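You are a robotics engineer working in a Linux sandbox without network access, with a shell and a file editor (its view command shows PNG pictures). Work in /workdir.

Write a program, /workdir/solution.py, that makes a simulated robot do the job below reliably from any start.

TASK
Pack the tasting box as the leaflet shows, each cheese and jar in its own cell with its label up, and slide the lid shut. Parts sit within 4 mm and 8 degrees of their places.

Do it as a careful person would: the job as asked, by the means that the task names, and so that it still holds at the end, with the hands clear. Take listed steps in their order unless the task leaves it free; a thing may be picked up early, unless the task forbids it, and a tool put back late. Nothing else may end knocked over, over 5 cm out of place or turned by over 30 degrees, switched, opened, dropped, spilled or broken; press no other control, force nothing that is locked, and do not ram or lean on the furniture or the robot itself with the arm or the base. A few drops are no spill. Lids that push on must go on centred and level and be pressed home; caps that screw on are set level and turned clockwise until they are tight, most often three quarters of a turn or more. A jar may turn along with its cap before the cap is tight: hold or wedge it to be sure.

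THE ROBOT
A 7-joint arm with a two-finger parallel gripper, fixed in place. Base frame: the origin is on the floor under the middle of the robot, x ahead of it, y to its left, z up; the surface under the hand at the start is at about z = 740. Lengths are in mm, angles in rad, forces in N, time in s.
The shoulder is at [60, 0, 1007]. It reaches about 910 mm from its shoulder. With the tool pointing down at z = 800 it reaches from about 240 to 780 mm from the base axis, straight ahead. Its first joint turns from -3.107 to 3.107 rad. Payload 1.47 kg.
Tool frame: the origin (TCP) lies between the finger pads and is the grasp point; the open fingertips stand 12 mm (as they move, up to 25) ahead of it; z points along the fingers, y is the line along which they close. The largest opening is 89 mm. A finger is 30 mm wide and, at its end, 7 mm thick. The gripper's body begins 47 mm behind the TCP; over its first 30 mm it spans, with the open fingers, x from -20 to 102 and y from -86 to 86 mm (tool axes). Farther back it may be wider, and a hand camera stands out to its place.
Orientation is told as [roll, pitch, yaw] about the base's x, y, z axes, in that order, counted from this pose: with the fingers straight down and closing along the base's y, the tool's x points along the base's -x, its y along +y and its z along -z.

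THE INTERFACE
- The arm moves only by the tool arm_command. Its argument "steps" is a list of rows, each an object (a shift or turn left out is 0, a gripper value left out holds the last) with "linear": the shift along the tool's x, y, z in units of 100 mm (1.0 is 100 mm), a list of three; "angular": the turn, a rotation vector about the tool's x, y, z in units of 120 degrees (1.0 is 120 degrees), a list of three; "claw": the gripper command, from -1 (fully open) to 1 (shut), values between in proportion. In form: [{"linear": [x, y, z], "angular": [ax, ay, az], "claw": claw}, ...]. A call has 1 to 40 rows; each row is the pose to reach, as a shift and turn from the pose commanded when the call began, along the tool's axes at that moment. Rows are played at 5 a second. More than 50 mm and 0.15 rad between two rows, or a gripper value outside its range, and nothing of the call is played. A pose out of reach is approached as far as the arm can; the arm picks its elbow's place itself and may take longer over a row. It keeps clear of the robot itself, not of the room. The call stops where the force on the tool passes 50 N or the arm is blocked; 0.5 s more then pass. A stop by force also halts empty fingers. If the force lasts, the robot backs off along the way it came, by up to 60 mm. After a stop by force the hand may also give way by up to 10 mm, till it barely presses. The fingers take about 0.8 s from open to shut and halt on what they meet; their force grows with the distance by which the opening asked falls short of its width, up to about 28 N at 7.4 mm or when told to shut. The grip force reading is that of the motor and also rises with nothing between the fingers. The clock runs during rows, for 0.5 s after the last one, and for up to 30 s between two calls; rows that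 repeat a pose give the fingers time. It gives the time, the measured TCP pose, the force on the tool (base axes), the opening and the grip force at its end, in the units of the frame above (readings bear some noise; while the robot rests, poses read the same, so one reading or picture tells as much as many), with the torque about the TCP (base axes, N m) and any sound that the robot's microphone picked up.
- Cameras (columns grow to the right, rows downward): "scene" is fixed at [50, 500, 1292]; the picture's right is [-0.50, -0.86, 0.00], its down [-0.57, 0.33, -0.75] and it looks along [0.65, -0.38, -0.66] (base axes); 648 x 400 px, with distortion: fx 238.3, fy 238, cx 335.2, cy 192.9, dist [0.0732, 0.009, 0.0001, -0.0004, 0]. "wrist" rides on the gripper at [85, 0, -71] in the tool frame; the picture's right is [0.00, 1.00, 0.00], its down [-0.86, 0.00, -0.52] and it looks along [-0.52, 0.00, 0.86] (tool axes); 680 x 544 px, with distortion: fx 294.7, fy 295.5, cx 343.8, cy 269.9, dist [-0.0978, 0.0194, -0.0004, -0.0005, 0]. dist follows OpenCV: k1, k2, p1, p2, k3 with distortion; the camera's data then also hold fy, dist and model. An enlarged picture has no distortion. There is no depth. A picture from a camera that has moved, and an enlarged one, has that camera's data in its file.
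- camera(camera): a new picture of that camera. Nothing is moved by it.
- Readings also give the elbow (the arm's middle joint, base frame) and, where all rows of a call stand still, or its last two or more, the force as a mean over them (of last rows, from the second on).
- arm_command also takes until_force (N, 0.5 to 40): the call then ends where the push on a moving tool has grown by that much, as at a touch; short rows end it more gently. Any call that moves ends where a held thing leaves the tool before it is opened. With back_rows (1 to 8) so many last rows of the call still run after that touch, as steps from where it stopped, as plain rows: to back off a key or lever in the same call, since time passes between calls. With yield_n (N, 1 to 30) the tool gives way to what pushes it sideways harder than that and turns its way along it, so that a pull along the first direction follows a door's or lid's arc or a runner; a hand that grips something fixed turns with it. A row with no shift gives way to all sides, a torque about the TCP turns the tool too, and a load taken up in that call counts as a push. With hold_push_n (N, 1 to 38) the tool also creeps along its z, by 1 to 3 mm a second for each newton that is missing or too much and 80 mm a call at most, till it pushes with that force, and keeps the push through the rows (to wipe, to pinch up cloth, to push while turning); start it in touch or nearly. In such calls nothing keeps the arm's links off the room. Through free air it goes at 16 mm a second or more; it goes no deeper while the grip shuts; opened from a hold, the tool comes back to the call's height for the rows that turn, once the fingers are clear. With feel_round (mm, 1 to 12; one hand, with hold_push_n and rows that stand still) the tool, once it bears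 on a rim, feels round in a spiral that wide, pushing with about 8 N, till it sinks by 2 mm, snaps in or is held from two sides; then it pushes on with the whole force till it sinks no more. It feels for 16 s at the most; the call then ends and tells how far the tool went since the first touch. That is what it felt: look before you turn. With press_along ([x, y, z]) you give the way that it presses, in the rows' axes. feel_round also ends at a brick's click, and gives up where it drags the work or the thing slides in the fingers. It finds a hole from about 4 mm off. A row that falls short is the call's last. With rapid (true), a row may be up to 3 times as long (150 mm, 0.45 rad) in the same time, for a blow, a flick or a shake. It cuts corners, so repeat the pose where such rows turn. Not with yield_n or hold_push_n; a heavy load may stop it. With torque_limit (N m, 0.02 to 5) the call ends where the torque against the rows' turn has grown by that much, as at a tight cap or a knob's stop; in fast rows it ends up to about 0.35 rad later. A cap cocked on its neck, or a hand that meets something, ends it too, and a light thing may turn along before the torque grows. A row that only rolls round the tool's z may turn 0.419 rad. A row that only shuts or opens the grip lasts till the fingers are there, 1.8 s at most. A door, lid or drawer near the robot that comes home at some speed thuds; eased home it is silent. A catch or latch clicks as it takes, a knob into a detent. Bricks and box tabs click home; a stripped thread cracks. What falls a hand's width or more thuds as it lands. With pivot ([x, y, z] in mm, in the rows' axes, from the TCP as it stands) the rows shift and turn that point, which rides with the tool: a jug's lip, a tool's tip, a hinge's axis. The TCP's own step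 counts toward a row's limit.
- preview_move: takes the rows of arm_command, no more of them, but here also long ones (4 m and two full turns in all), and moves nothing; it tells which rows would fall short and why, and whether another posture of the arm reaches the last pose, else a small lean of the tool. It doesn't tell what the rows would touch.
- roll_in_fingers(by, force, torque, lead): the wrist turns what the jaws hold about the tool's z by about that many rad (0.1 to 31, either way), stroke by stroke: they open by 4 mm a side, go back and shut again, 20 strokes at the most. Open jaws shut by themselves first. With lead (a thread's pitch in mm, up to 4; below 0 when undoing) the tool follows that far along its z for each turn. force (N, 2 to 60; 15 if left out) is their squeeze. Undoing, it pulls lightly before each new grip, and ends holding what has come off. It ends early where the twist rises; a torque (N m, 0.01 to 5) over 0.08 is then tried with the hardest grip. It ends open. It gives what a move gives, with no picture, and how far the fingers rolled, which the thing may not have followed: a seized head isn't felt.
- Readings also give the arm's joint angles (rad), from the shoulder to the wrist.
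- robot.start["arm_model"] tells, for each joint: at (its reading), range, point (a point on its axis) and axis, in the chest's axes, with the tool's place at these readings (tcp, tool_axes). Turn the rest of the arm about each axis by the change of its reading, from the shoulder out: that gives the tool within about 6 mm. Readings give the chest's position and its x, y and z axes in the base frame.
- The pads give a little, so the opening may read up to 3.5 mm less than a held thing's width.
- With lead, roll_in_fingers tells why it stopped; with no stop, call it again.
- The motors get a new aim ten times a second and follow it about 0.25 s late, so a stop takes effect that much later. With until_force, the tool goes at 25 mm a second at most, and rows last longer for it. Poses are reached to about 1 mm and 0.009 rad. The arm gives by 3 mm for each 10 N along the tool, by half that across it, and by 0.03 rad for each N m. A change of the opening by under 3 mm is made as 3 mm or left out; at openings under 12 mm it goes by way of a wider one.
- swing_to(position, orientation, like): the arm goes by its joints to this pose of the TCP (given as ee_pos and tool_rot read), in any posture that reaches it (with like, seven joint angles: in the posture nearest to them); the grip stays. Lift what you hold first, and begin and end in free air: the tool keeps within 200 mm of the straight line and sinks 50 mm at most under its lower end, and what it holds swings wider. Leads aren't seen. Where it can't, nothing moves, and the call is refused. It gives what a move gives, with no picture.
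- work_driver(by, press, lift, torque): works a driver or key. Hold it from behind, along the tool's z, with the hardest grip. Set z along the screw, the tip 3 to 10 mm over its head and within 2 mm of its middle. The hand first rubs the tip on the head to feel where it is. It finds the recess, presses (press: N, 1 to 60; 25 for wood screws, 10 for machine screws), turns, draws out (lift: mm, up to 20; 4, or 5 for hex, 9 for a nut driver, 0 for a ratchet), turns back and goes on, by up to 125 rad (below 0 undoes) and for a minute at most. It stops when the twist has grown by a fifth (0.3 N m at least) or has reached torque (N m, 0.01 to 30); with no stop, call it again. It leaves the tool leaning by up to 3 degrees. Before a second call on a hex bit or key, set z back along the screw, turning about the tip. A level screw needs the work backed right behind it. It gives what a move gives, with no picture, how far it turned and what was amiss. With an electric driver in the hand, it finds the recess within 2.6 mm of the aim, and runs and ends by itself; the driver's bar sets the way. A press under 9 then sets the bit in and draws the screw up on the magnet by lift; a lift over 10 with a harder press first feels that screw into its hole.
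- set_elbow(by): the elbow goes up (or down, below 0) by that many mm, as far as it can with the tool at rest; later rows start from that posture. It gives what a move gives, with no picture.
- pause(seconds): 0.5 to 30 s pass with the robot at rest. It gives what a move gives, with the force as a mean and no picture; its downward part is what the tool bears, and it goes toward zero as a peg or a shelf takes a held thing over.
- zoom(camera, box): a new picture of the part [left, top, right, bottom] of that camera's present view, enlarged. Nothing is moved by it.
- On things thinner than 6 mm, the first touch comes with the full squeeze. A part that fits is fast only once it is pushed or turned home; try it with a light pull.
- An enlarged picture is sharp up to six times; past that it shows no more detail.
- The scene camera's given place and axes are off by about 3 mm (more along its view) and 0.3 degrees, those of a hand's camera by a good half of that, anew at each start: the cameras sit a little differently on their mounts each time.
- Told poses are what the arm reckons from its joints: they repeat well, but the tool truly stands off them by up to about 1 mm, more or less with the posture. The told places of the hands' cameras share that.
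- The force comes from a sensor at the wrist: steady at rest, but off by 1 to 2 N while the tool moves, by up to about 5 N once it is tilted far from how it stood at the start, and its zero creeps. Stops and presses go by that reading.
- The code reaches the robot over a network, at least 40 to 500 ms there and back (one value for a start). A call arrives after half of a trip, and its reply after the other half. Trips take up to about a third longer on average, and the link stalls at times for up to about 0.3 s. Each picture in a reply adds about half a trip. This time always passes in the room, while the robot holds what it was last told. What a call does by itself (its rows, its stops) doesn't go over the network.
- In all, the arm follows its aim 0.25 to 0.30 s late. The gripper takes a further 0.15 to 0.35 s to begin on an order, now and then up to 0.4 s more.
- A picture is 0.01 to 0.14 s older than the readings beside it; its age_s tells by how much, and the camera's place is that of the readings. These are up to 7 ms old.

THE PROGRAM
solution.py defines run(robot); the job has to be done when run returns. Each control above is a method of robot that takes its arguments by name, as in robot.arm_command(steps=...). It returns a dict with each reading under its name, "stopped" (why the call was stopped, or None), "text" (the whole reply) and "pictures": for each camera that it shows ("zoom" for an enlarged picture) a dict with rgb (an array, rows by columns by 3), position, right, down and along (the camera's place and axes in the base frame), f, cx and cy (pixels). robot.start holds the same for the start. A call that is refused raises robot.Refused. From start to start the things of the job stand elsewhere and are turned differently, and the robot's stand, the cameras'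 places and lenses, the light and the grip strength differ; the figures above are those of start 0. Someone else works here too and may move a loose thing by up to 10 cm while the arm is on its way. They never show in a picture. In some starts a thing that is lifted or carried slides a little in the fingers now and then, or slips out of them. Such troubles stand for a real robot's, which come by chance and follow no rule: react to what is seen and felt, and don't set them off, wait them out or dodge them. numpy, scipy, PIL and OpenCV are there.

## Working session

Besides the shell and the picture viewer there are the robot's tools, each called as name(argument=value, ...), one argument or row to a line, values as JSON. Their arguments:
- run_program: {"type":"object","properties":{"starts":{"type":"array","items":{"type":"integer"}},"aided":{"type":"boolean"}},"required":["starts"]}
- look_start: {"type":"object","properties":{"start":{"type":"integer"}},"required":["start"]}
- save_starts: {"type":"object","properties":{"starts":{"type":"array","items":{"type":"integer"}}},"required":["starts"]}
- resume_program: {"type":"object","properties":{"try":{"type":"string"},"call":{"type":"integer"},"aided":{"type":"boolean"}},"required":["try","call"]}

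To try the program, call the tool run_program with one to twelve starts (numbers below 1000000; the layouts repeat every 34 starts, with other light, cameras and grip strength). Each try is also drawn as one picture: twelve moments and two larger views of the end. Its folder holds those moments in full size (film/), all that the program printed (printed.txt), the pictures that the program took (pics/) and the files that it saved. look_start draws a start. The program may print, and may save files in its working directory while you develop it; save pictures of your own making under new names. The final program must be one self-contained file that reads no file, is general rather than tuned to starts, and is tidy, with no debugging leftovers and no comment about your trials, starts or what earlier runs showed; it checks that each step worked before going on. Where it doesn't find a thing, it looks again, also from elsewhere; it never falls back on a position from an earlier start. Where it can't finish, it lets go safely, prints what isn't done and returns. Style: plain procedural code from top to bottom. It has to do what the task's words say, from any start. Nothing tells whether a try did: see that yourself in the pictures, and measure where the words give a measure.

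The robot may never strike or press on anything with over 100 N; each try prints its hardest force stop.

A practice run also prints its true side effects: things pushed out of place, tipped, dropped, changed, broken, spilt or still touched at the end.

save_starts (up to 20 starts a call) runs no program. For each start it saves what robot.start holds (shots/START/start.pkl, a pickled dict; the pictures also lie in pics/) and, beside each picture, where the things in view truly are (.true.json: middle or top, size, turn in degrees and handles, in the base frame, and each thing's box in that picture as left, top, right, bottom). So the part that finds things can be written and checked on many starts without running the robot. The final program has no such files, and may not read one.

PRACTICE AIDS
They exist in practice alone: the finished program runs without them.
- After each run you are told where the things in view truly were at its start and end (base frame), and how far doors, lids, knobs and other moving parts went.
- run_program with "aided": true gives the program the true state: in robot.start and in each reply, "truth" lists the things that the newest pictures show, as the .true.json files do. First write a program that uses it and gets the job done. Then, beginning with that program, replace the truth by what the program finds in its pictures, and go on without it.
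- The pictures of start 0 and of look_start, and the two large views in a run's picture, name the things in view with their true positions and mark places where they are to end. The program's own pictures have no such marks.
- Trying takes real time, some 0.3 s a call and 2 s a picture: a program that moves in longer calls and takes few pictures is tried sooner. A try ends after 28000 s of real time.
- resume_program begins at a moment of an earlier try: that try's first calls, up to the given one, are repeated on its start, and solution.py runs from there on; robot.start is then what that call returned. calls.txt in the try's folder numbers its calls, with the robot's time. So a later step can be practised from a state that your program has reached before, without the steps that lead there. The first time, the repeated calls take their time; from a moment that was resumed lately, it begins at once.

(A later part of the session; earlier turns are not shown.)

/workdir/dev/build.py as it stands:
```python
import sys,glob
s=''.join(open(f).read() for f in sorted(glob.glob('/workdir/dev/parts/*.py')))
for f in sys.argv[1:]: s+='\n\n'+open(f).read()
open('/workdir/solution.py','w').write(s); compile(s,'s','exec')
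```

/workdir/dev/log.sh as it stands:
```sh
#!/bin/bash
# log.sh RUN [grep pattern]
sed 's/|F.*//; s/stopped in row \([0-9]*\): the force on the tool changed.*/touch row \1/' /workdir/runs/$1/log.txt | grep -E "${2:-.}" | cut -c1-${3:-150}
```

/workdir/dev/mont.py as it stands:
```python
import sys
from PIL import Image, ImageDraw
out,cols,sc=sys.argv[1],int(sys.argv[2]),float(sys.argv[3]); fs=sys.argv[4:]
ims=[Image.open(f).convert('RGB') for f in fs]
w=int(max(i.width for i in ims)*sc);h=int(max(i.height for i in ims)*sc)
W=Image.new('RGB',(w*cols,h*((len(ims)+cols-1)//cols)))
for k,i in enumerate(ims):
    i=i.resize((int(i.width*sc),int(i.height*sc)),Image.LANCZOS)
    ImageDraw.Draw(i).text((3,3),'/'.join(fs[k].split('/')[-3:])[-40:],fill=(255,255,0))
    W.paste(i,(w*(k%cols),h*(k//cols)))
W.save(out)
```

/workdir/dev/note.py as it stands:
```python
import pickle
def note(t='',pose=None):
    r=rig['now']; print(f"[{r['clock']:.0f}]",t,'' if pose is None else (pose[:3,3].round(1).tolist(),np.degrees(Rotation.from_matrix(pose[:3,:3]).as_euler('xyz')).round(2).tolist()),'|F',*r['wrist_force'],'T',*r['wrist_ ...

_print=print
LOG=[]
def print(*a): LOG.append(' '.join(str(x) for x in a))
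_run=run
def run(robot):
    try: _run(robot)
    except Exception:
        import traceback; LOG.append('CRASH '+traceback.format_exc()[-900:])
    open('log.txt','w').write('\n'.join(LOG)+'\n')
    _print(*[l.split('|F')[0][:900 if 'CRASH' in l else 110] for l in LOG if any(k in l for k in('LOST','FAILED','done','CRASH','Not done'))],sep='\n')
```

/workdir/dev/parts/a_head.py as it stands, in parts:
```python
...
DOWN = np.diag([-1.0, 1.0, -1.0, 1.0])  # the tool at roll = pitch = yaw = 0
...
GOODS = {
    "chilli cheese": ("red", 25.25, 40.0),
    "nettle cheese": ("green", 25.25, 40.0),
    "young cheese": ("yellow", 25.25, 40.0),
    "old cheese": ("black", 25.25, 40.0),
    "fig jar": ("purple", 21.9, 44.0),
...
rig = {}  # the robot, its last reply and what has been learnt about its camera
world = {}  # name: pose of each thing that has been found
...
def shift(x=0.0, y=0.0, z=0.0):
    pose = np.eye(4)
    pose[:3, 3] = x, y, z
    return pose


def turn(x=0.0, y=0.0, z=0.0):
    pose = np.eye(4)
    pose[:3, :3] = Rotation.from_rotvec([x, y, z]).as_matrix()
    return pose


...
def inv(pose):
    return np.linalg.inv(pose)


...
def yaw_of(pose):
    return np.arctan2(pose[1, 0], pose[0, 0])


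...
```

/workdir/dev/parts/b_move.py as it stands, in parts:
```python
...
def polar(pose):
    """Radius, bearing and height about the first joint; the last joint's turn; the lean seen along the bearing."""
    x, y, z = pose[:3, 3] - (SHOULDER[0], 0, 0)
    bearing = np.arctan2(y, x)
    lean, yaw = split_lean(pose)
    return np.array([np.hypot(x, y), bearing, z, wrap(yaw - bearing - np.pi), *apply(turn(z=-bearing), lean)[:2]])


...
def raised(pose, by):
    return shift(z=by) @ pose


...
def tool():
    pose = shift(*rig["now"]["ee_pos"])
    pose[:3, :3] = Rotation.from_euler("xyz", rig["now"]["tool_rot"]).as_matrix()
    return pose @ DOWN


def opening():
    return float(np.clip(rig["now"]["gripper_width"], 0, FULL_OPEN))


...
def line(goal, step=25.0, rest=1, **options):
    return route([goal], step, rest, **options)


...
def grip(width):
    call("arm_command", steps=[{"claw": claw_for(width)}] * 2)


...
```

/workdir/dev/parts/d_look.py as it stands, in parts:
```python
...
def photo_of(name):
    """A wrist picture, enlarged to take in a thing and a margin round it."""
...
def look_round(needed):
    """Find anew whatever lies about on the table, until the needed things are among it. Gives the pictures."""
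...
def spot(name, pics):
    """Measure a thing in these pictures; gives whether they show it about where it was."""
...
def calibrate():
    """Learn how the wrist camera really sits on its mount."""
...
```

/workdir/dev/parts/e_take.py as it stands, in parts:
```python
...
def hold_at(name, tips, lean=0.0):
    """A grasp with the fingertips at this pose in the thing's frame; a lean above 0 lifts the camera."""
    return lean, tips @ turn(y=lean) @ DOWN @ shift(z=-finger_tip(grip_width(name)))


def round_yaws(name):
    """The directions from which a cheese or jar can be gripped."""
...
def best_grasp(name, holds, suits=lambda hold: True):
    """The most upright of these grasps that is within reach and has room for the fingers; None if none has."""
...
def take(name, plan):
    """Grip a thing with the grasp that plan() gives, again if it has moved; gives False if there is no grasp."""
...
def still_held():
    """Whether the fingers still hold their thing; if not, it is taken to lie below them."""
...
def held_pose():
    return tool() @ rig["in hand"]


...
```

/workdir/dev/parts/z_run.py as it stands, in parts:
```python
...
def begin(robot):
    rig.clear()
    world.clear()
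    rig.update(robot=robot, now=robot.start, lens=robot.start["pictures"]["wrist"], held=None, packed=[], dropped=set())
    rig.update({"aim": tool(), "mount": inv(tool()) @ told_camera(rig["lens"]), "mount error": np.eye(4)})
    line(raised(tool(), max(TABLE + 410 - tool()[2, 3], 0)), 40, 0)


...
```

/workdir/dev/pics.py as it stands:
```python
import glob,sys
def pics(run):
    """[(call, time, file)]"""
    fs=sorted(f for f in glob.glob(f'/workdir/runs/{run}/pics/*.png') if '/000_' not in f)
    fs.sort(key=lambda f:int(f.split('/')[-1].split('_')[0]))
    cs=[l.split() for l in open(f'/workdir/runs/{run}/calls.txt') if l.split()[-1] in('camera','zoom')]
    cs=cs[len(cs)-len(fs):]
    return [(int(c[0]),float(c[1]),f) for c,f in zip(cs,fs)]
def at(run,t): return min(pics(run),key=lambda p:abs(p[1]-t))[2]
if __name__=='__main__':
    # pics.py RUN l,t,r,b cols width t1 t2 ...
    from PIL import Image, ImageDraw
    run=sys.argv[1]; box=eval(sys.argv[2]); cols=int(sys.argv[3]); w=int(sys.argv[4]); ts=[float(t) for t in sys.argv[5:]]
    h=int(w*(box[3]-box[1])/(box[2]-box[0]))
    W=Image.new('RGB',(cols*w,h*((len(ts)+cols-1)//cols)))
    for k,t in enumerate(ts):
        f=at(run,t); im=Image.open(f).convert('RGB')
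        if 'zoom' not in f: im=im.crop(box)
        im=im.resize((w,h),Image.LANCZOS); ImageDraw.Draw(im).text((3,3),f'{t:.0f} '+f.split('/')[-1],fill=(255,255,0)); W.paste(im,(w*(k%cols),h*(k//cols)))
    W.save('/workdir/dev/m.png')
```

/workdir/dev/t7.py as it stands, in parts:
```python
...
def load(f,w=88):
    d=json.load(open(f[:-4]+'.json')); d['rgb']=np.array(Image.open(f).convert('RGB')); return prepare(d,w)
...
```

```bash
cd /workdir && for s in 6 10; do echo == $s; dev/log.sh 019_start$s '.' 130 | grep -v "^\[[0-9]*\] stop touch"; done
```

```text
== 6
[20] found first divider 0.44 ([468.7, -557.2, 746.0], [0.0, -0.0, 18.03]) 
[20] found second divider 0.34 ([408.7, -562.9, 746.0], [0.0, 0.0, 19.51]) 
[61] calibrated [-1.1, -0.4, -0.3] rms 0.20 n 4  
[61] take first divider [670.16, -0.93, 786.56, -0.33, 0.0, 0.0]  
[66] spot first divider q 0.97 moved 3.9 ([472.5, -556.5, 746.0], [0.0, 0.0, 15.46]) 
[94] divider down ([-0.5, -0.1, 13.6], [-0.28, 0.0, -179.89]) 
[103] pressed ([0.3, -0.2, -0.1], [0.28, -0.0, 0.0]) 
[105] sits first divider q 0.78 ([0.2, -0.2, 0.0], [0.0, -0.0, -178.74]) 
[105] take second divider [683.66, -1.02, 786.56, -0.21, 0.0, 0.0]  
[110] spot second divider q 1.00 moved 12.3 ([414.8, -573.6, 746.0], [0.0, 0.0, 15.45]) 
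[125] stop stopped in row 16: the held thing left the tool; the commanded pose is now the measured one  
[125] LOST second divider ([240.4, -422.9, 823.6], [-0.06, 0.0, -7.32]) 
[125] take second divider [440.98, -1.14, 780.57, -0.56, 0.0, 0.0]  
[128] spot second divider q 0.00 moved 0.0 ([240.4, -422.9, 740.0], [0.0, 0.0, -7.32]) 
[130] find again second divider q 0.00  
[144] found second divider 0.00  
[177] found second divider 0.21 ([404.7, -863.9, 746.0], [0.0, 0.0, 101.55]) 
[212] found leaflet 0.43 ([135.4, -634.6, 740.0], [-27.0, 0.0, 173.62]) 
[212] found second divider 0.00  
FAILED not to be seen: second divider
[212] state  
== 10
[26] found leaflet 0.35 ([539.9, 31.3, 740.0], [-27.0, -0.0, -70.33]) 
[52] spot box q 0.90 moved 3.1 ([322.4, 138.6, 740.0], [0.0, 0.0, -110.93]) 
[61] spot box q 0.91 moved 3.2 ([323.4, 139.8, 740.1], [0.0, 0.0, -110.84]) 
[66] spot box q 0.94 moved 3.0 ([321.3, 141.8, 740.1], [0.0, 0.0, -110.94]) 
[72] spot box q 0.87 moved 3.3 ([319.5, 139.1, 740.2], [0.0, -0.0, -110.88]) 
[72] calibrated [0.5, 0.3, 2.6] rms 0.19 n 4  
[72] take first divider [654.31, 0.77, 786.57, -1.39, -0.0, -0.0]  
[117] divider down ([-0.5, 0.2, -0.1], [-0.11, -0.17, -179.95]) 
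[122] sits first divider q 0.75 ([-0.4, -0.1, 0.0], [0.0, 0.0, 179.88]) 
[122] take second divider [595.05, 0.75, 786.57, -1.37, -0.0, -0.0]  
[129] spot second divider q 1.00 moved 3.0 ([476.8, 418.7, 746.0], [-0.0, -0.0, 54.48]) 
[166] divider down ([-0.3, 0.6, 0.0], [-0.04, 0.0, 179.86]) 
[171] sits second divider q 0.74 ([-0.2, 0.1, 0.0], [-0.0, 0.0, 179.77]) 
[171] take chilli cheese [565.79, 1.23, 784.06, -0.06, 0.0, -0.0]  
[178] spot chilli cheese q 0.83 moved 4.4 ([249.7, 537.9, 740.0], [0.0, 0.0, -11.38]) 
[206] goods down ([-0.4, 0.9, 8.8], [0.14, 0.08, 67.37]) 
[211] sits chilli cheese q 0.88 ([-2.9, 3.3, 0.0], [-0.0, 0.0, 67.65]) 
[211] take chilli cheese [364.87, 0.55, 798.83, -0.92, -0.0, -0.0]  
[222] missed chilli cheese  
[224] take chilli cheese [365.04, 0.55, 798.84, -0.93, -0.0, -0.0]  
[237] missed chilli cheese  
[240] take chilli cheese [364.91, 0.55, 798.84, -0.93, -0.0, -0.0]  
[253] missed chilli cheese  
[255] take chilli cheese [364.93, 0.55, 798.84, -0.93, -0.0, -0.0]  
[268] missed chilli cheese  
[271] take chilli cheese [365.23, 0.55, 798.84, -0.93, -0.0, -0.0]  
[284] missed chilli cheese  
[286] take chilli cheese [365.05, 0.55, 798.85, -0.93, -0.0, -0.0]  
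[299] missed chilli cheese  
[302] take chilli cheese [365.16, 0.55, 798.85, -0.93, -0.0, -0.0]  
[310] missed chilli cheese  
[313] take chilli cheese [365.25, 0.55, 798.85, -0.93, -0.0, -0.0]  
[326] missed chilli cheese  
[328] take chilli cheese [365.31, 0.55, 798.85, -0.93, -0.0, -0.0]  
[342] missed chilli cheese  
[344] take chilli cheese [363.83, 0.52, 798.86, 0.67, -0.0, -0.0]  
[358] missed chilli cheese  
FAILED the chilli cheese can't be gripped
[360] state  
```

```bash
cd /workdir && python3 dev/pics.py 019_start10 120,20,560,400 3 500 200 211 216 222 && dev/log.sh 019_start10 '^\[2[0-2]' 200; grep -E "^\[2[0-2]" runs/019_start10/log.txt | cut -c1-260 | tail -8; cp dev/m.png dev/a.png; python3 dev/pics.py 019_start6 0,0,680,544 2 680 128 130; ls runs/019_start10/film
```

```text
[206] goods down ([-0.4, 0.9, 8.8], [0.14, 0.08, 67.37]) 
[211] sits chilli cheese q 0.88 ([-2.9, 3.3, 0.0], [-0.0, 0.0, 67.65]) 
[211] take chilli cheese [364.87, 0.55, 798.83, -0.92, -0.0, -0.0]  
[222] stop touch row 6
[222] missed chilli cheese  
[224] take chilli cheese [365.04, 0.55, 798.84, -0.93, -0.0, -0.0]  
[206] goods down ([-0.4, 0.9, 8.8], [0.14, 0.08, 67.37]) |F 0.0 0.1 -0.7 T -0.02 0.01 0.01 w 45.9 11.4  
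[211] sits chilli cheese q 0.88 ([-2.9, 3.3, 0.0], [-0.0, 0.0, 67.65]) |F 0.2 0.1 0.0 T -0.02 0.02 0.0 w 52.4 0.1  
[211] take chilli cheese [364.87, 0.55, 798.83, -0.92, -0.0, -0.0]  |F 0.2 0.1 0.0 T -0.02 0.02 0.0 w 52.4 0.1  
[222] stop stopped in row 6: the force on the tool changed by as much as was asked; the commanded pose now lies on the row's line, as far along as the tool got  |F -0.3 -0.3 1.0 T -0.01 0.0 0.01 w 52.7 0.1 stopped in row 6: the force on the tool changed by as 
[222] missed chilli cheese  |F -0.3 -0.3 1.0 T -0.01 0.0 0.01 w 52.7 0.1 stopped in row 6: the force on the tool changed by as much a 
[224] take chilli cheese [365.04, 0.55, 798.84, -0.93, -0.0, -0.0]  |F -0.1 0.0 0.0 T -0.01 -0.01 0.0 w 52.7 0.1  
00_0s.png
01_18s.png
02_61s.png
03_84s.png
04_104s.png
05_126s.png
06_147s.png
07_178s.png
08_211s.png
09_265s.png
10_310s.png
11_361s.png
```

View /workdir/dev/a.png

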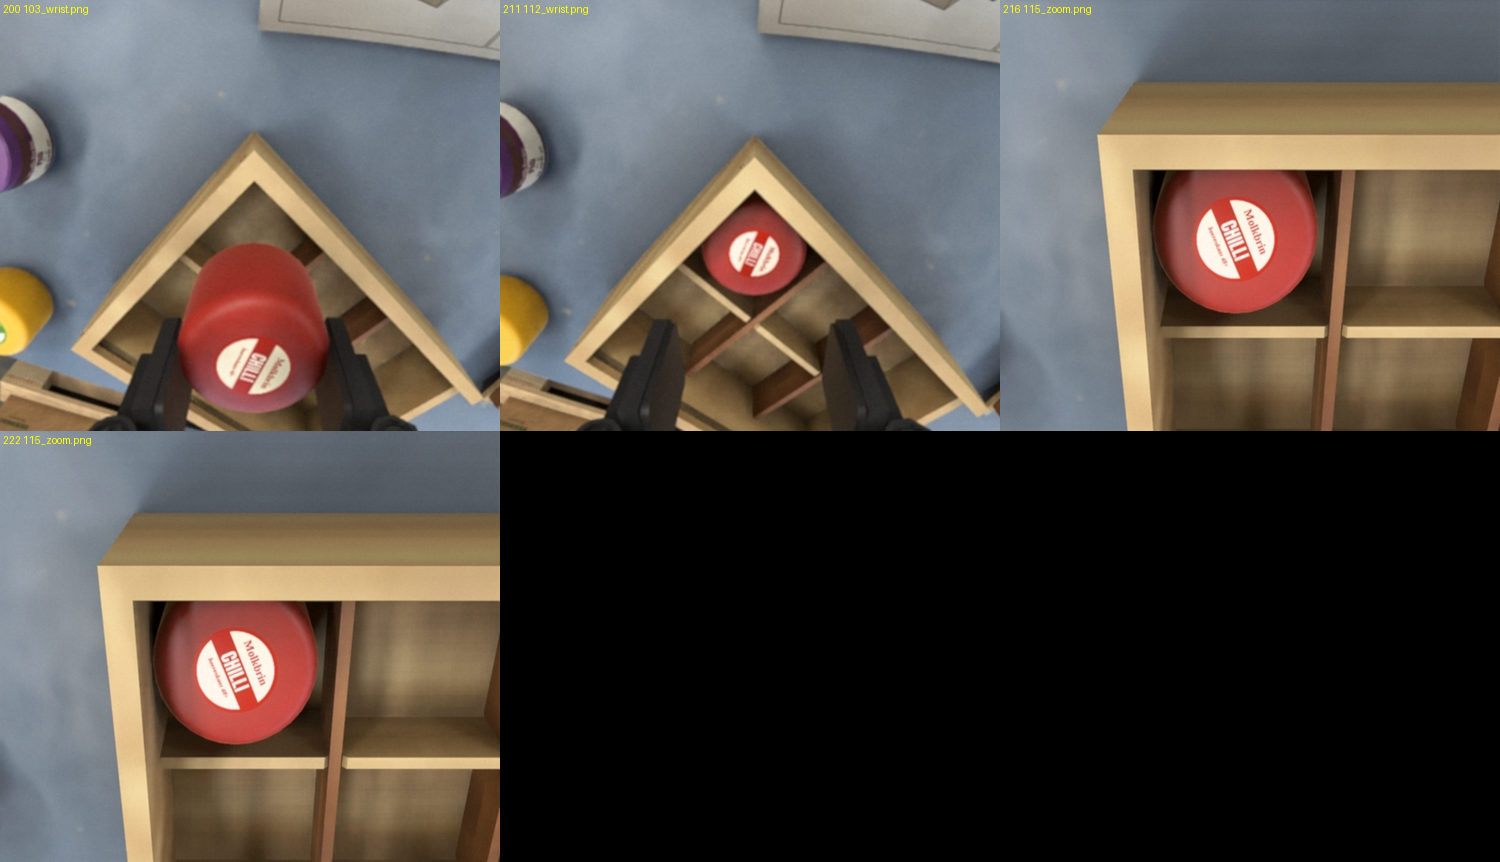

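View /workdir/dev/m.png

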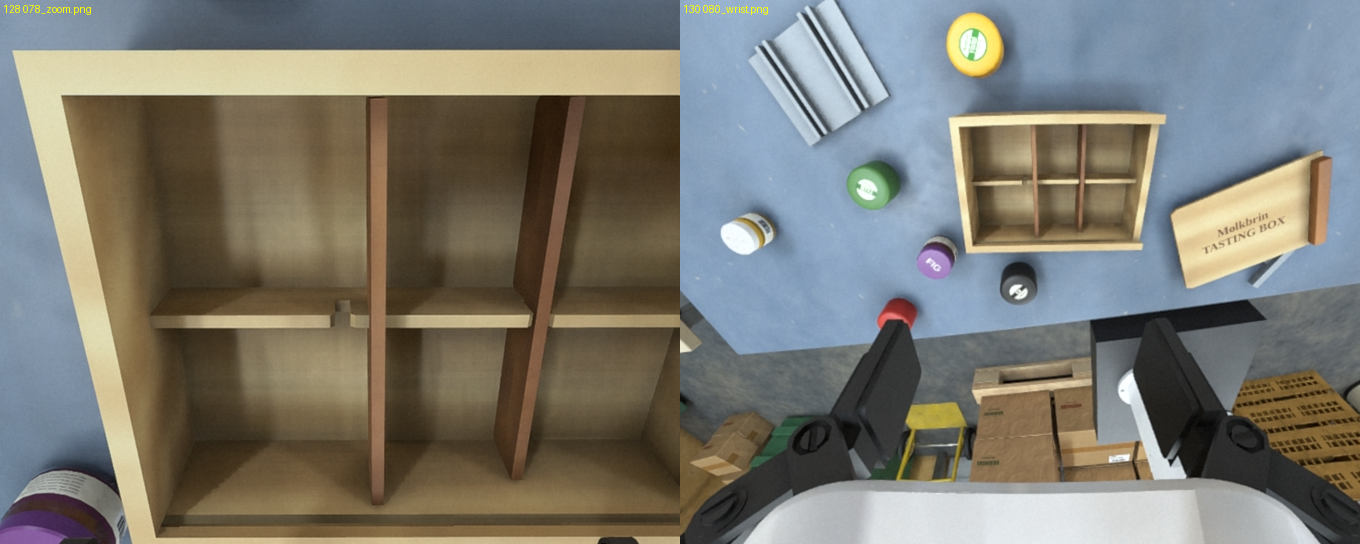

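```bash
cd /workdir
for s in 5 8; do echo == $s; dev/log.sh 019_start$s '.' 120 | grep -v "^\[[0-9]*\] stop touch" | grep -v "spot box q 0.[789]"; done
```

```text
== 5
[9] found lid 0.00  
[40] found leaflet 0.39 ([676.5, 148.8, 740.0], [-27.0, 0.0, -85.62]) 
[40] found second divider 0.45 ([558.5, 439.2, 746.0], [0.0, 0.0, 86.77]) 
[80] calibrated [-2.0, -0.2, -1.9] rms 0.15 n 4  
[80] take first divider [642.89, 0.64, 786.56, -0.65, -0.0, -0.0]  
[86] spot first divider q 1.00 moved 7.1 ([556.9, 388.9, 746.0], [-0.0, 0.0, 86.8]) 
[94] between first divider q 0.87 ([0.2, -1.7, 0.0], [-0.0, -0.0, 0.03]) 
[121] divider down ([-0.1, 0.2, 0.0], [0.05, -0.17, -0.27]) 
[125] sits first divider q 0.80 ([0.4, 1.3, 0.0], [0.0, -0.0, -0.26]) 
[125] take second divider [680.22, 0.7, 786.56, -0.76, 0.0, 0.0]  
[131] spot second divider q 1.00 moved 9.7 ([559.7, 448.8, 746.0], [0.0, -0.0, 86.79]) 
[139] between second divider q 0.73 ([0.3, -2.5, 0.0], [-0.0, -0.0, 0.02]) 
[164] divider down ([0.0, -0.5, 0.0], [-0.18, 0.22, 0.04]) 
[167] sits second divider q 0.75 ([0.2, 5.4, -0.0], [0.0, -0.0, -0.15]) 
[167] take second divider [462.89, 0.37, 785.55, 1.17, -0.0, -0.0]  
[171] spot second divider q 0.99 moved 4.3 ([493.1, 192.4, 745.0], [0.01, 0.01, 178.09]) 
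[198] divider down ([-1.0, 0.9, 0.0], [0.0, 0.11, -0.03]) 
[202] sits second divider q 0.94 ([-0.3, -0.5, 0.0], [0.0, -0.0, -0.15]) 
[216] take chilli cheese [761.07, 0.83, 778.21, 0.35, 0.1, -0.28]  
[241] take chilli cheese [761.09, 0.83, 778.21, 0.04, 0.01, -0.3]  
[262] set down ([433.7, 345.8, 739.8], [0.17, -0.19, -1.84]) 
[266] take chilli cheese [499.66, 0.74, 784.13, 0.41, 0.0, 0.0]  
[292] goods down ([-0.3, -0.3, 8.8], [-0.12, 0.05, 67.74]) 
[296] sits chilli cheese q 0.48 ([0.3, -1.6, 0.0], [0.0, 0.0, 67.49]) 
[296] take nettle cheese [571.77, 0.91, 784.06, 0.26, 0.0, 0.0]  
[302] take nettle cheese [571.56, 0.91, 784.06, -0.2, 0.0, -0.0]  
[328] goods down ([-0.1, 0.5, 9.6], [0.11, 0.23, -157.38]) 
[331] sits nettle cheese q 0.88 ([-0.8, 1.2, 0.0], [-0.0, 0.0, -157.46]) 
[331] take fig jar [414.57, 0.96, 796.96, 0.05, 0.0, -0.0]  
[361] goods down ([-0.6, 0.3, -0.1], [-0.17, -0.09, -148.0]) 
[365] sits fig jar q 0.94 ([-0.1, -0.2, 0.0], [-0.0, 0.0, -148.13]) 
[365] take young cheese [625.24, 1.03, 784.06, 0.15, 0.0, 0.0]  
[394] goods down ([-0.9, -0.3, 9.9], [0.32, 0.01, 157.25]) 
[398] sits young cheese q 0.83 ([0.1, -1.7, 0.0], [-0.0, 0.0, 157.64]) 
[398] take old cheese [336.8, 0.75, 784.07, -0.36, 0.0, 0.0]  
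[424] goods down ([0.1, 0.2, 9.4], [0.1, 0.06, 112.6]) 
[427] sits old cheese q 0.62 ([-2.1, 0.9, 0.0], [-0.0, 0.0, 112.49]) 
[444] take mustard jar [732.33, 1.14, 781.08, 0.13, 0.03, -0.2]  
[489] set down ([308.0, 597.3, 739.9], [0.03, 0.11, 0.02]) 
[493] take mustard jar [646.02, 1.18, 797.0, 0.1, 0.0, 0.0]  
[525] goods down ([-0.4, 0.3, -0.1], [0.02, 0.0, -162.66]) 
[529] sits mustard jar q 0.79 ([0.6, 0.2, 0.0], [-0.0, -0.0, -162.84]) 
[531] sits chilli cheese q 0.88 ([0.1, 0.2, 0.0], [0.0, -0.0, 67.49]) 
[531] sits nettle cheese q 0.88 ([-0.9, 1.4, 0.0], [-0.0, 0.0, -157.46]) 
[531] sits young cheese q 0.83 ([-0.1, -1.6, 0.0], [-0.0, -0.0, 157.64]) 
[531] sits old cheese q 0.88 ([-1.5, 0.5, 0.0], [-0.0, -0.0, 112.49]) 
[531] sits fig jar q 0.98 ([-0.2, -0.3, 0.0], [-0.0, 0.0, -148.13]) 
[531] sits mustard jar q 0.89 ([0.2, 0.3, 0.0], [0.0, -0.0, -162.84]) 
[531] take lid [323.68, -0.51, 789.24, -0.08, -0.06, 0.09]  
[559] laid ([-0.4, -0.6, -0.2], [-0.02, 0.22, 0.2]) 
[563] take lid [385.87, 0.48, 837.42, 1.25, -0.0, 0.0]  
[589] nose ([99.3, -6.7, 74.7], [-0.23, -0.58, 4.78]) 
[604] entry push 0.22 held down 0.059  
[615] laid ([0.5, 0.8, 0.4], [0.17, 0.28, -0.14]) 
[619] take lid [385.85, 0.49, 837.42, 1.25, -0.0, 0.0]  
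[639] nose ([99.3, -6.3, 75.3], [0.12, -0.24, 4.84]) 
[655] entry push -0.19 held down 0.060  
[666] laid ([-0.0, -0.5, 0.1], [0.23, 0.11, 0.25]) 
[670] take lid [385.9, 0.49, 837.42, 1.25, -0.0, 0.0]  
[690] nose ([99.5, -7.3, 75.5], [0.23, -0.24, 5.18]) 
[706] entry push 0.50 held down 0.071  
[717] laid ([-0.2, 0.6, 0.4], [-0.06, 0.17, 0.0]) 
[721] take lid [385.93, 0.48, 837.42, 1.25, -0.0, 0.0]  
[742] nose ([99.2, -6.4, 75.4], [0.06, -0.29, 4.87]) 
[758] entry push 0.70 held down 0.091  
[772] lid q 0.92 ([3.6, 0.4, 54.0], [0.0, 0.0, 0.11]) 
done []
== 8
[58] spot box q 0.60 moved 2.6 ([550.0, 213.9, 739.8], [0.0, 0.0, -99.99]) 
[62] calibrated [0.6, 0.1, -3.1] rms 0.20 n 4  
[62] take first divider [655.2, 0.68, 786.57, -0.99, -0.0, -0.0]  
[70] spot first divider q 1.00 moved 4.6 ([548.8, 423.3, 746.0], [-0.0, -0.0, 71.49]) 
[77] between first divider q 0.93 ([0.8, -2.1, 0.0], [-0.0, 0.0, -0.2]) 
[101] divider down ([-0.2, 0.8, 0.3], [-0.23, -0.11, -179.83]) 
[106] sits first divider q 0.80 ([-0.2, -0.3, 0.0], [0.0, -0.0, 179.95]) 
[106] take second divider [705.05, 0.73, 786.56, -1.05, -0.0, -0.0]  
[111] spot second divider q 1.00 moved 6.0 ([568.0, 480.7, 746.0], [-0.0, 0.0, 71.5]) 
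[115] between second divider q 0.80 ([-0.0, -2.3, 0.0], [-0.0, 0.0, -0.12]) 
[144] divider down ([0.2, -0.1, 0.3], [-0.01, 0.11, 179.84]) 
[148] sits second divider q 0.77 ([-0.3, -0.3, 0.0], [-0.0, -0.0, 179.41]) 
[148] take chilli cheese [435.24, 0.68, 784.06, -0.29, -0.0, -0.0]  
[179] goods down ([0.1, -0.4, 9.0], [0.14, -0.07, 112.36]) 
[182] sits chilli cheese q 0.83 ([1.7, -1.0, 0.0], [-0.0, 0.0, 112.49]) 
[182] take nettle cheese [703.0, 1.09, 784.06, 0.09, 0.0, -0.0]  
[216] goods down ([0.0, -0.4, 9.1], [0.08, 0.16, -22.21]) 
[220] sits nettle cheese q 0.58 ([-1.9, -0.9, 0.0], [0.0, 0.0, -22.49]) 
[220] take fig jar [541.27, 0.98, 796.96, -0.11, 0.0, -0.0]  
[253] goods down ([-0.4, -0.1, -0.1], [-0.03, 0.03, 39.86]) 
[257] sits fig jar q 0.84 ([-0.6, -0.7, -0.0], [0.0, -0.0, 39.85]) 
[271] take young cheese [806.57, 0.84, 776.73, -0.44, -0.21, -0.45]  
[300] between young cheese q 0.00 ([0.0, 0.0, 0.0], [0.0, 0.0, 0.0]) 
[300] missed young cheese  
[303] take young cheese [807.63, 0.84, 776.74, -0.43, -0.21, -0.45]  
[306] spot young cheese q 0.00 moved 0.0 ([609.2, 603.5, 740.0], [0.0, -0.0, -6.31]) 
[309] find again young cheese q 0.00  
[321] take young cheese [810.61, 0.75, 776.73, -0.36, -0.18, -0.47]  
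[365] set down ([431.1, 508.4, 740.9], [-0.09, 0.21, 29.39]) 
[369] take young cheese [638.57, 0.94, 784.07, -0.03, 0.0, -0.0]  
[401] goods down ([-0.3, 0.2, 8.7], [0.27, 0.16, 22.4]) 
[405] sits young cheese q 0.92 ([-0.6, -0.4, 0.0], [-0.0, 0.0, 22.5]) 
[405] take old cheese [333.92, 0.29, 784.07, 0.1, 0.0, 0.0]  
[432] goods down ([-0.5, -0.2, 10.4], [0.25, -0.04, 112.41]) 
[436] sits old cheese q 0.88 ([-1.3, -0.2, 0.0], [-0.0, 0.0, 112.59]) 
[450] take mustard jar [730.45, 0.93, 781.37, -0.05, -0.01, -0.1]  
[489] set down ([450.0, 507.9, 740.0], [-0.07, -0.09, -0.3]) 
[493] take mustard jar [640.22, 0.92, 797.01, -0.04, -0.0, 0.0]  
[525] goods down ([-0.3, -0.4, 0.3], [0.02, -0.01, 39.66]) 
[529] sits mustard jar q 0.76 ([-0.0, -0.9, 0.0], [-0.0, 0.0, 39.7]) 
[531] sits chilli cheese q 0.83 ([1.9, -1.0, 0.0], [-0.0, 0.0, 112.49]) 
[531] sits nettle cheese q 0.85 ([-1.7, -0.2, 0.0], [-0.0, -0.0, -22.49]) 
[531] sits young cheese q 0.90 ([-0.8, -0.5, 0.0], [0.0, 0.0, 22.5]) 
[531] sits old cheese q 0.88 ([-1.2, -0.2, 0.0], [-0.0, 0.0, 112.59]) 
[531] sits fig jar q 0.76 ([-0.2, -1.0, 0.0], [-0.0, 0.0, 39.85]) 
[531] sits mustard jar q 0.81 ([-0.9, -0.7, 0.0], [-0.0, 0.0, 39.7]) 
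[531] take lid [444.09, -0.31, 786.94, -0.11, -0.01, -0.02]  
[547] between lid q 0.71 ([-0.2, -1.9, -0.3], [-4.98, 1.35, 0.29]) 
[566] laid ([-0.6, -0.3, 0.0], [0.03, 0.13, -0.18]) 
[570] take lid [489.43, 0.33, 837.43, -0.7, 0.0, 0.0]  
[598] nose ([99.6, -7.3, 74.9], [0.23, -0.4, 4.97]) 
[614] entry push -0.26 held down 0.199  
[628] lid q 0.93 ([3.6, 1.0, 54.0], [-0.0, 0.0, -0.09]) 
done []
```

```bash
cd /workdir && grep -h entry runs/017_start7/log.txt runs/017_start3/log.txt runs/017_start9/log.txt | cut -c1-110; cat > dev/x9.py <<'EOF'
def _run(robot):
    begin(robot)
    look_round(["box"])
    calibrate()
    name=min([n for n in GOODS if 'cheese' in n and n in world],key=lambda n:abs(polar(world[n]@DOWN)[0]-480))
    res={}
    for k in range(32):
        level,two=[(21,0),(21,1),(25,0),(25,1)][k%4]
        along=9*(1 if k//4%2 else -1)
        def plan():
            seats=[turn(z=yaw-yaw_of(world[name]))@shift(along,0,level) for yaw in round_yaws(name)]
            return best_grasp(name,[hold_at(name,s) for s in seats])
        if not take(name,plan): break
        g=rig['aim']; line(raised(g,25),14,0); 
        line(raised(g,30.8-level),5)
        if not still_held(): continue
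        p=held_pose(); T=tool(); w=opening()
        if two: grip(46.9)
        w2=opening()
        rig['held']=None; grip(51.7)
        line(raised(g,100),20,2)
        spot(name,[photo_of(name)])
        d=(inv(T)@world[name]-inv(T)@p)[:2,3]*(np.sign(rig['in hand'][0,3]),1)
        res.setdefault((level,two),[]).append(d.round(1).tolist())
        note(f'{level} {two} {d.round(1)} {w} {w2}')
    for k,v in res.items(): print('done',k,*[f'{a},{b}' for a,b in v])
EOF
python3 dev/build.py dev/note.py dev/x9.py
```

```text
[622] entry push 2.55 held down 0.127  |F -0.1 -0.3 -1.0 T -0.09 0.06 -0.01 w 16.0 28.0  
[689] entry push 0.25 held down -0.006  |F -0.7 -0.6 -0.3 T 0.01 -0.07 -0.01 w 16.0 27.7  
[742] entry push -0.26 held down 0.184  |F -0.4 -0.8 -1.4 T -0.15 -0.03 -0.03 w 16.0 27.4  
[471] entry push 0.07 held down 0.145  |F 0.3 -0.7 -1.6 T -0.24 -0.01 0.0 w 15.9 27.8  
[470] entry push -0.51 held down 0.157  |F -0.4 0.0 -1.2 T 0.22 -0.05 0.01 w 16.0 24.7  
```

run_program(
  starts=[10,0],
)

```text
start 10: the program ran to its end; ended at 872 s after 496 calls; force stops 0; side effects: none; picture: runs/020_start10/film.png
truly, at the start (base frame, mm): open tasting box middle [321.0, 140.0, 773.0], turned -111.0 degrees; cross divider middle [511.0, 468.0, 761.0], turned -125.0 degrees; cross divider middle [476.0, 419.0, 761.0], turned -125.0 degrees; baby chilli cheese middle [249.0, 538.0, 760.0], turned -146.0 degrees; mini fig jam jar middle [367.0, 331.0, 762.0], turned 3.0 degrees; baby nettle cheese middle [347.0, 417.0, 760.0], turned 70.0 degrees; baby young cheese middle [254.0, 321.0, 760.0], turned -64.0 degrees; mini mustard jar middle [419.0, 589.0, 762.0], turned -46.0 degrees; baby old cheese middle [342.0, 593.0, 760.0],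 turned -174.0 degrees; sliding box lid middle [378.0, -146.0, 763.0], turned 88.0 degrees; leaflet middle [627.0, 62.0, 873.0], turned -70.0 degrees; divider block middle [493.0, 444.0, 748.0], turned -125.0 degrees
truly, at the end (base frame, mm): open tasting box middle [321.0, 140.0, 773.0], turned -111.0 degrees; cross divider middle [511.0, 468.0, 761.0], turned -125.0 degrees; cross divider middle [476.0, 419.0, 761.0], turned -125.0 degrees; baby chilli cheese middle [249.0, 538.0, 760.0], turned -146.0 degrees; mini fig jam jar middle [367.0, 331.0, 762.0], turned 3.0 degrees; baby nettle cheese middle [342.0, 415.0, 760.0], turned 73.0 degrees; baby young cheese middle [254.0, 321.0, 760.0], turned -64.0 degrees; mini mustard jar middle [419.0, 589.0, 762.0], turned -46.0 degrees; baby old cheese middle [342.0, 593.0, 760.0], turned -174.0 degrees; sliding box lid middle [378.0, -146.0, 763.0], turned 88.0 degrees; divider block middle [493.0, 444.0, 748.0], turned -125.0 degrees
done (21, 0) -0.2,1.3 0.1,0.3 0.8,-0.9 0.2,0.3 0.3,-1.7 0.4,0.1 0.8,-0.3 -0.4,-1.3
done (21, 1) -0.2,-0.9 1.7,-1.3 0.1,-1.0 0.3,-0.8 -0.4,-0.2 -0.0,1.8 -0.7,0.2 -1.3,-0.3
done (25, 0) -0.2,-0.0 0.3,-0.0 -0.3,-0.2 -0.4,-1.0 -0.4,-0.0 0.1,-1.0 0.5,2.4 -0.1,-0.5
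done (25, 1) 0.0,1.7 -0.5,-0.3 0.3,0.9 -0.3,-0.5 -0.0,-0.3 0.1,-0.3 0.0,0.2 -0.4,-0.6

start 0: the program ran to its end; ended at 727 s after 490 calls; force stops 0; side effects: none; picture: runs/020_start0/film.png
truly, at the start (base frame, mm): open tasting box middle [465.0, 102.0, 773.0], turned -167.0 degrees; cross divider middle [491.0, 323.0, 761.0], turned -101.0 degrees; cross divider middle [480.0, 264.0, 761.0], turned -101.0 degrees; baby chilli cheese middle [400.0, 516.0, 760.0], turned 21.0 degrees; mini fig jam jar middle [303.0, 162.0, 762.0], turned -14.0 degrees; baby nettle cheese middle [293.0, 36.0, 760.0], turned 125.0 degrees; baby young cheese middle [288.0, 364.0, 760.0], turned -113.0 degrees; mini mustard jar middle [543.0, 440.0, 762.0], turned -76.0 degrees; baby old cheese middle [352.0, 240.0, 760.0], turned -173.0 degrees; sliding box lid middle [455.0, -87.0, 749.0], turned 172.0 degrees; divider block middle [485.0, 293.0, 748.0], turned -101.0 degrees; leaflet middle [745.0, 131.0, 873.0], turned -87.0 degrees
truly, at the end (base frame, mm): open tasting box middle [465.0, 102.0, 773.0], turned -167.0 degrees; cross divider middle [491.0, 323.0, 761.0], turned -101.0 degrees; cross divider middle [480.0, 264.0, 761.0], turned -101.0 degrees; baby chilli cheese middle [400.0, 516.0, 760.0], turned 21.0 degrees; mini fig jam jar middle [303.0, 162.0, 762.0], turned -14.0 degrees; baby nettle cheese middle [293.0, 36.0, 760.0], turned 125.0 degrees; baby young cheese middle [307.0, 347.0, 760.0], turned -110.0 degrees; mini mustard jar middle [543.0, 440.0, 762.0], turned -76.0 degrees; baby old cheese middle [352.0, 240.0, 760.0], turned -173.0 degrees; sliding box lid middle [455.0, -87.0, 749.0], turned 172.0 degrees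; divider block middle [485.0, 293.0, 748.0], turned -101.0 degrees
done (21, 0) -0.3,-0.5 0.0,2.4 -0.2,0.2 -0.5,0.7 -0.5,1.7 1.3,0.8 -0.3,2.1 1.7,1.3
done (21, 1) 0.3,1.8 0.3,1.4 0.3,-0.3 0.4,1.5 0.0,0.9 -0.2,1.6 -0.4,1.6 -0.4,0.2
done (25, 0) 0.0,1.7 -1.1,0.3 -0.5,1.8 -0.2,-1.8 -0.3,-1.6 0.3,1.6 -0.5,1.7 -0.1,1.8
done (25, 1) -0.3,0.5 -0.1,0.0 -0.1,0.7 -0.1,0.1 -0.4,0.7 -0.2,0.8 0.0,1.3 -0.0,0.6
```

```bash
cd /workdir; python3 dev/pics.py 019_start2 220,130,470,380 5 300 266 330 550 654 721
```

```text
(no output)
```

View /workdir/dev/m.png

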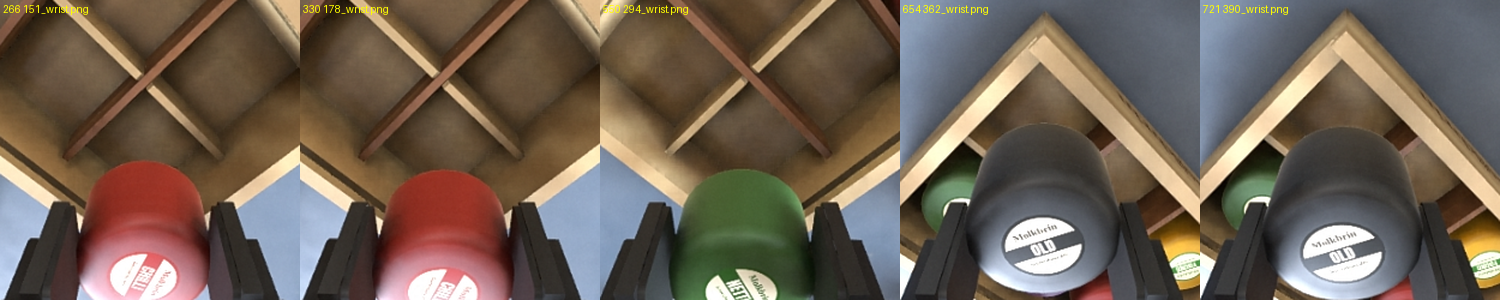

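```bash
cd /workdir && python3 - <<'EOF'
import json,glob,numpy as np
for s in range(34):
    seen={}
    for f in glob.glob(f'shots/{s}/pics/*.true.json'):
        d=json.load(open(f)); d=d if isinstance(d,list) else d.get('things',d)
        for t in d: seen[t['name']]=t
    t=seen.get('sliding box lid')
    if not t: print(s,'no lid seen'); continue
    c=np.array(t['centre'],float); y=np.radians(t['yaw']); h=c[:2]+87.5*np.array([np.cos(y),np.sin(y)])
    r=np.hypot(h[0]-60,h[1]); 
    if r>640 or r<300: print(s,'lid',c,t['yaw'],t['tilt'],'handle r',round(r),'centre r',round(np.hypot(c[0]-60,c[1])),'rel yaw',round((t['yaw']-np.degrees(np.arctan2(h[1],h[0]-60))+180)%360-180), 'rest',seen.get('lid rest',{}).get('centre'),seen.get('lid rest',{}).get('yaw'))
EOF
ls runs/007_start1/pics runs/007_start4/pics; python3 dev/mont.py dev/m.png 2 1.2 shots/1/pics/000_scene.png shots/4/pics/000_scene.png
```

```text
1 lid [930.  31. 758.] -143.0 4 handle r 800 centre r 871 rel yaw -141 rest None None
4 lid [804. -64. 760.] 13.0 6 handle r 830 centre r 747 rel yaw 16 rest None None
9 lid [ 345. -163.  759.] 156.0 8 handle r 241 centre r 328 rel yaw -172 rest None None
23 lid [ 282. -123.  761.] 103.0 6 handle r 206 centre r 254 rel yaw 114 rest [347.0, -193.0, 747.0] -70.0
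24 lid [346. -27. 765.] 96.0 8 handle r 283 centre r 287 rel yaw 84 rest None None
25 lid [ 374. -135.  759.] 117.0 5 handle r 280 centre r 342 rel yaw 129 rest [387.0, -21.0, 747.0] -101.0
27 lid [ 420. -128.  757.] 177.0 5 handle r 299 centre r 382 rel yaw -159 rest None None
runs/007_start1/pics:
000_scene.json
000_scene.png
000_wrist.json
000_wrist.png
005_wrist.json
005_wrist.png
007_wrist.json
007_wrist.png
010_wrist.json
010_wrist.png

runs/007_start4/pics:
000_scene.json
000_scene.png
000_wrist.json
000_wrist.png
004_wrist.json
004_wrist.png
006_wrist.json
006_wrist.png
009_wrist.json
009_wrist.png
```

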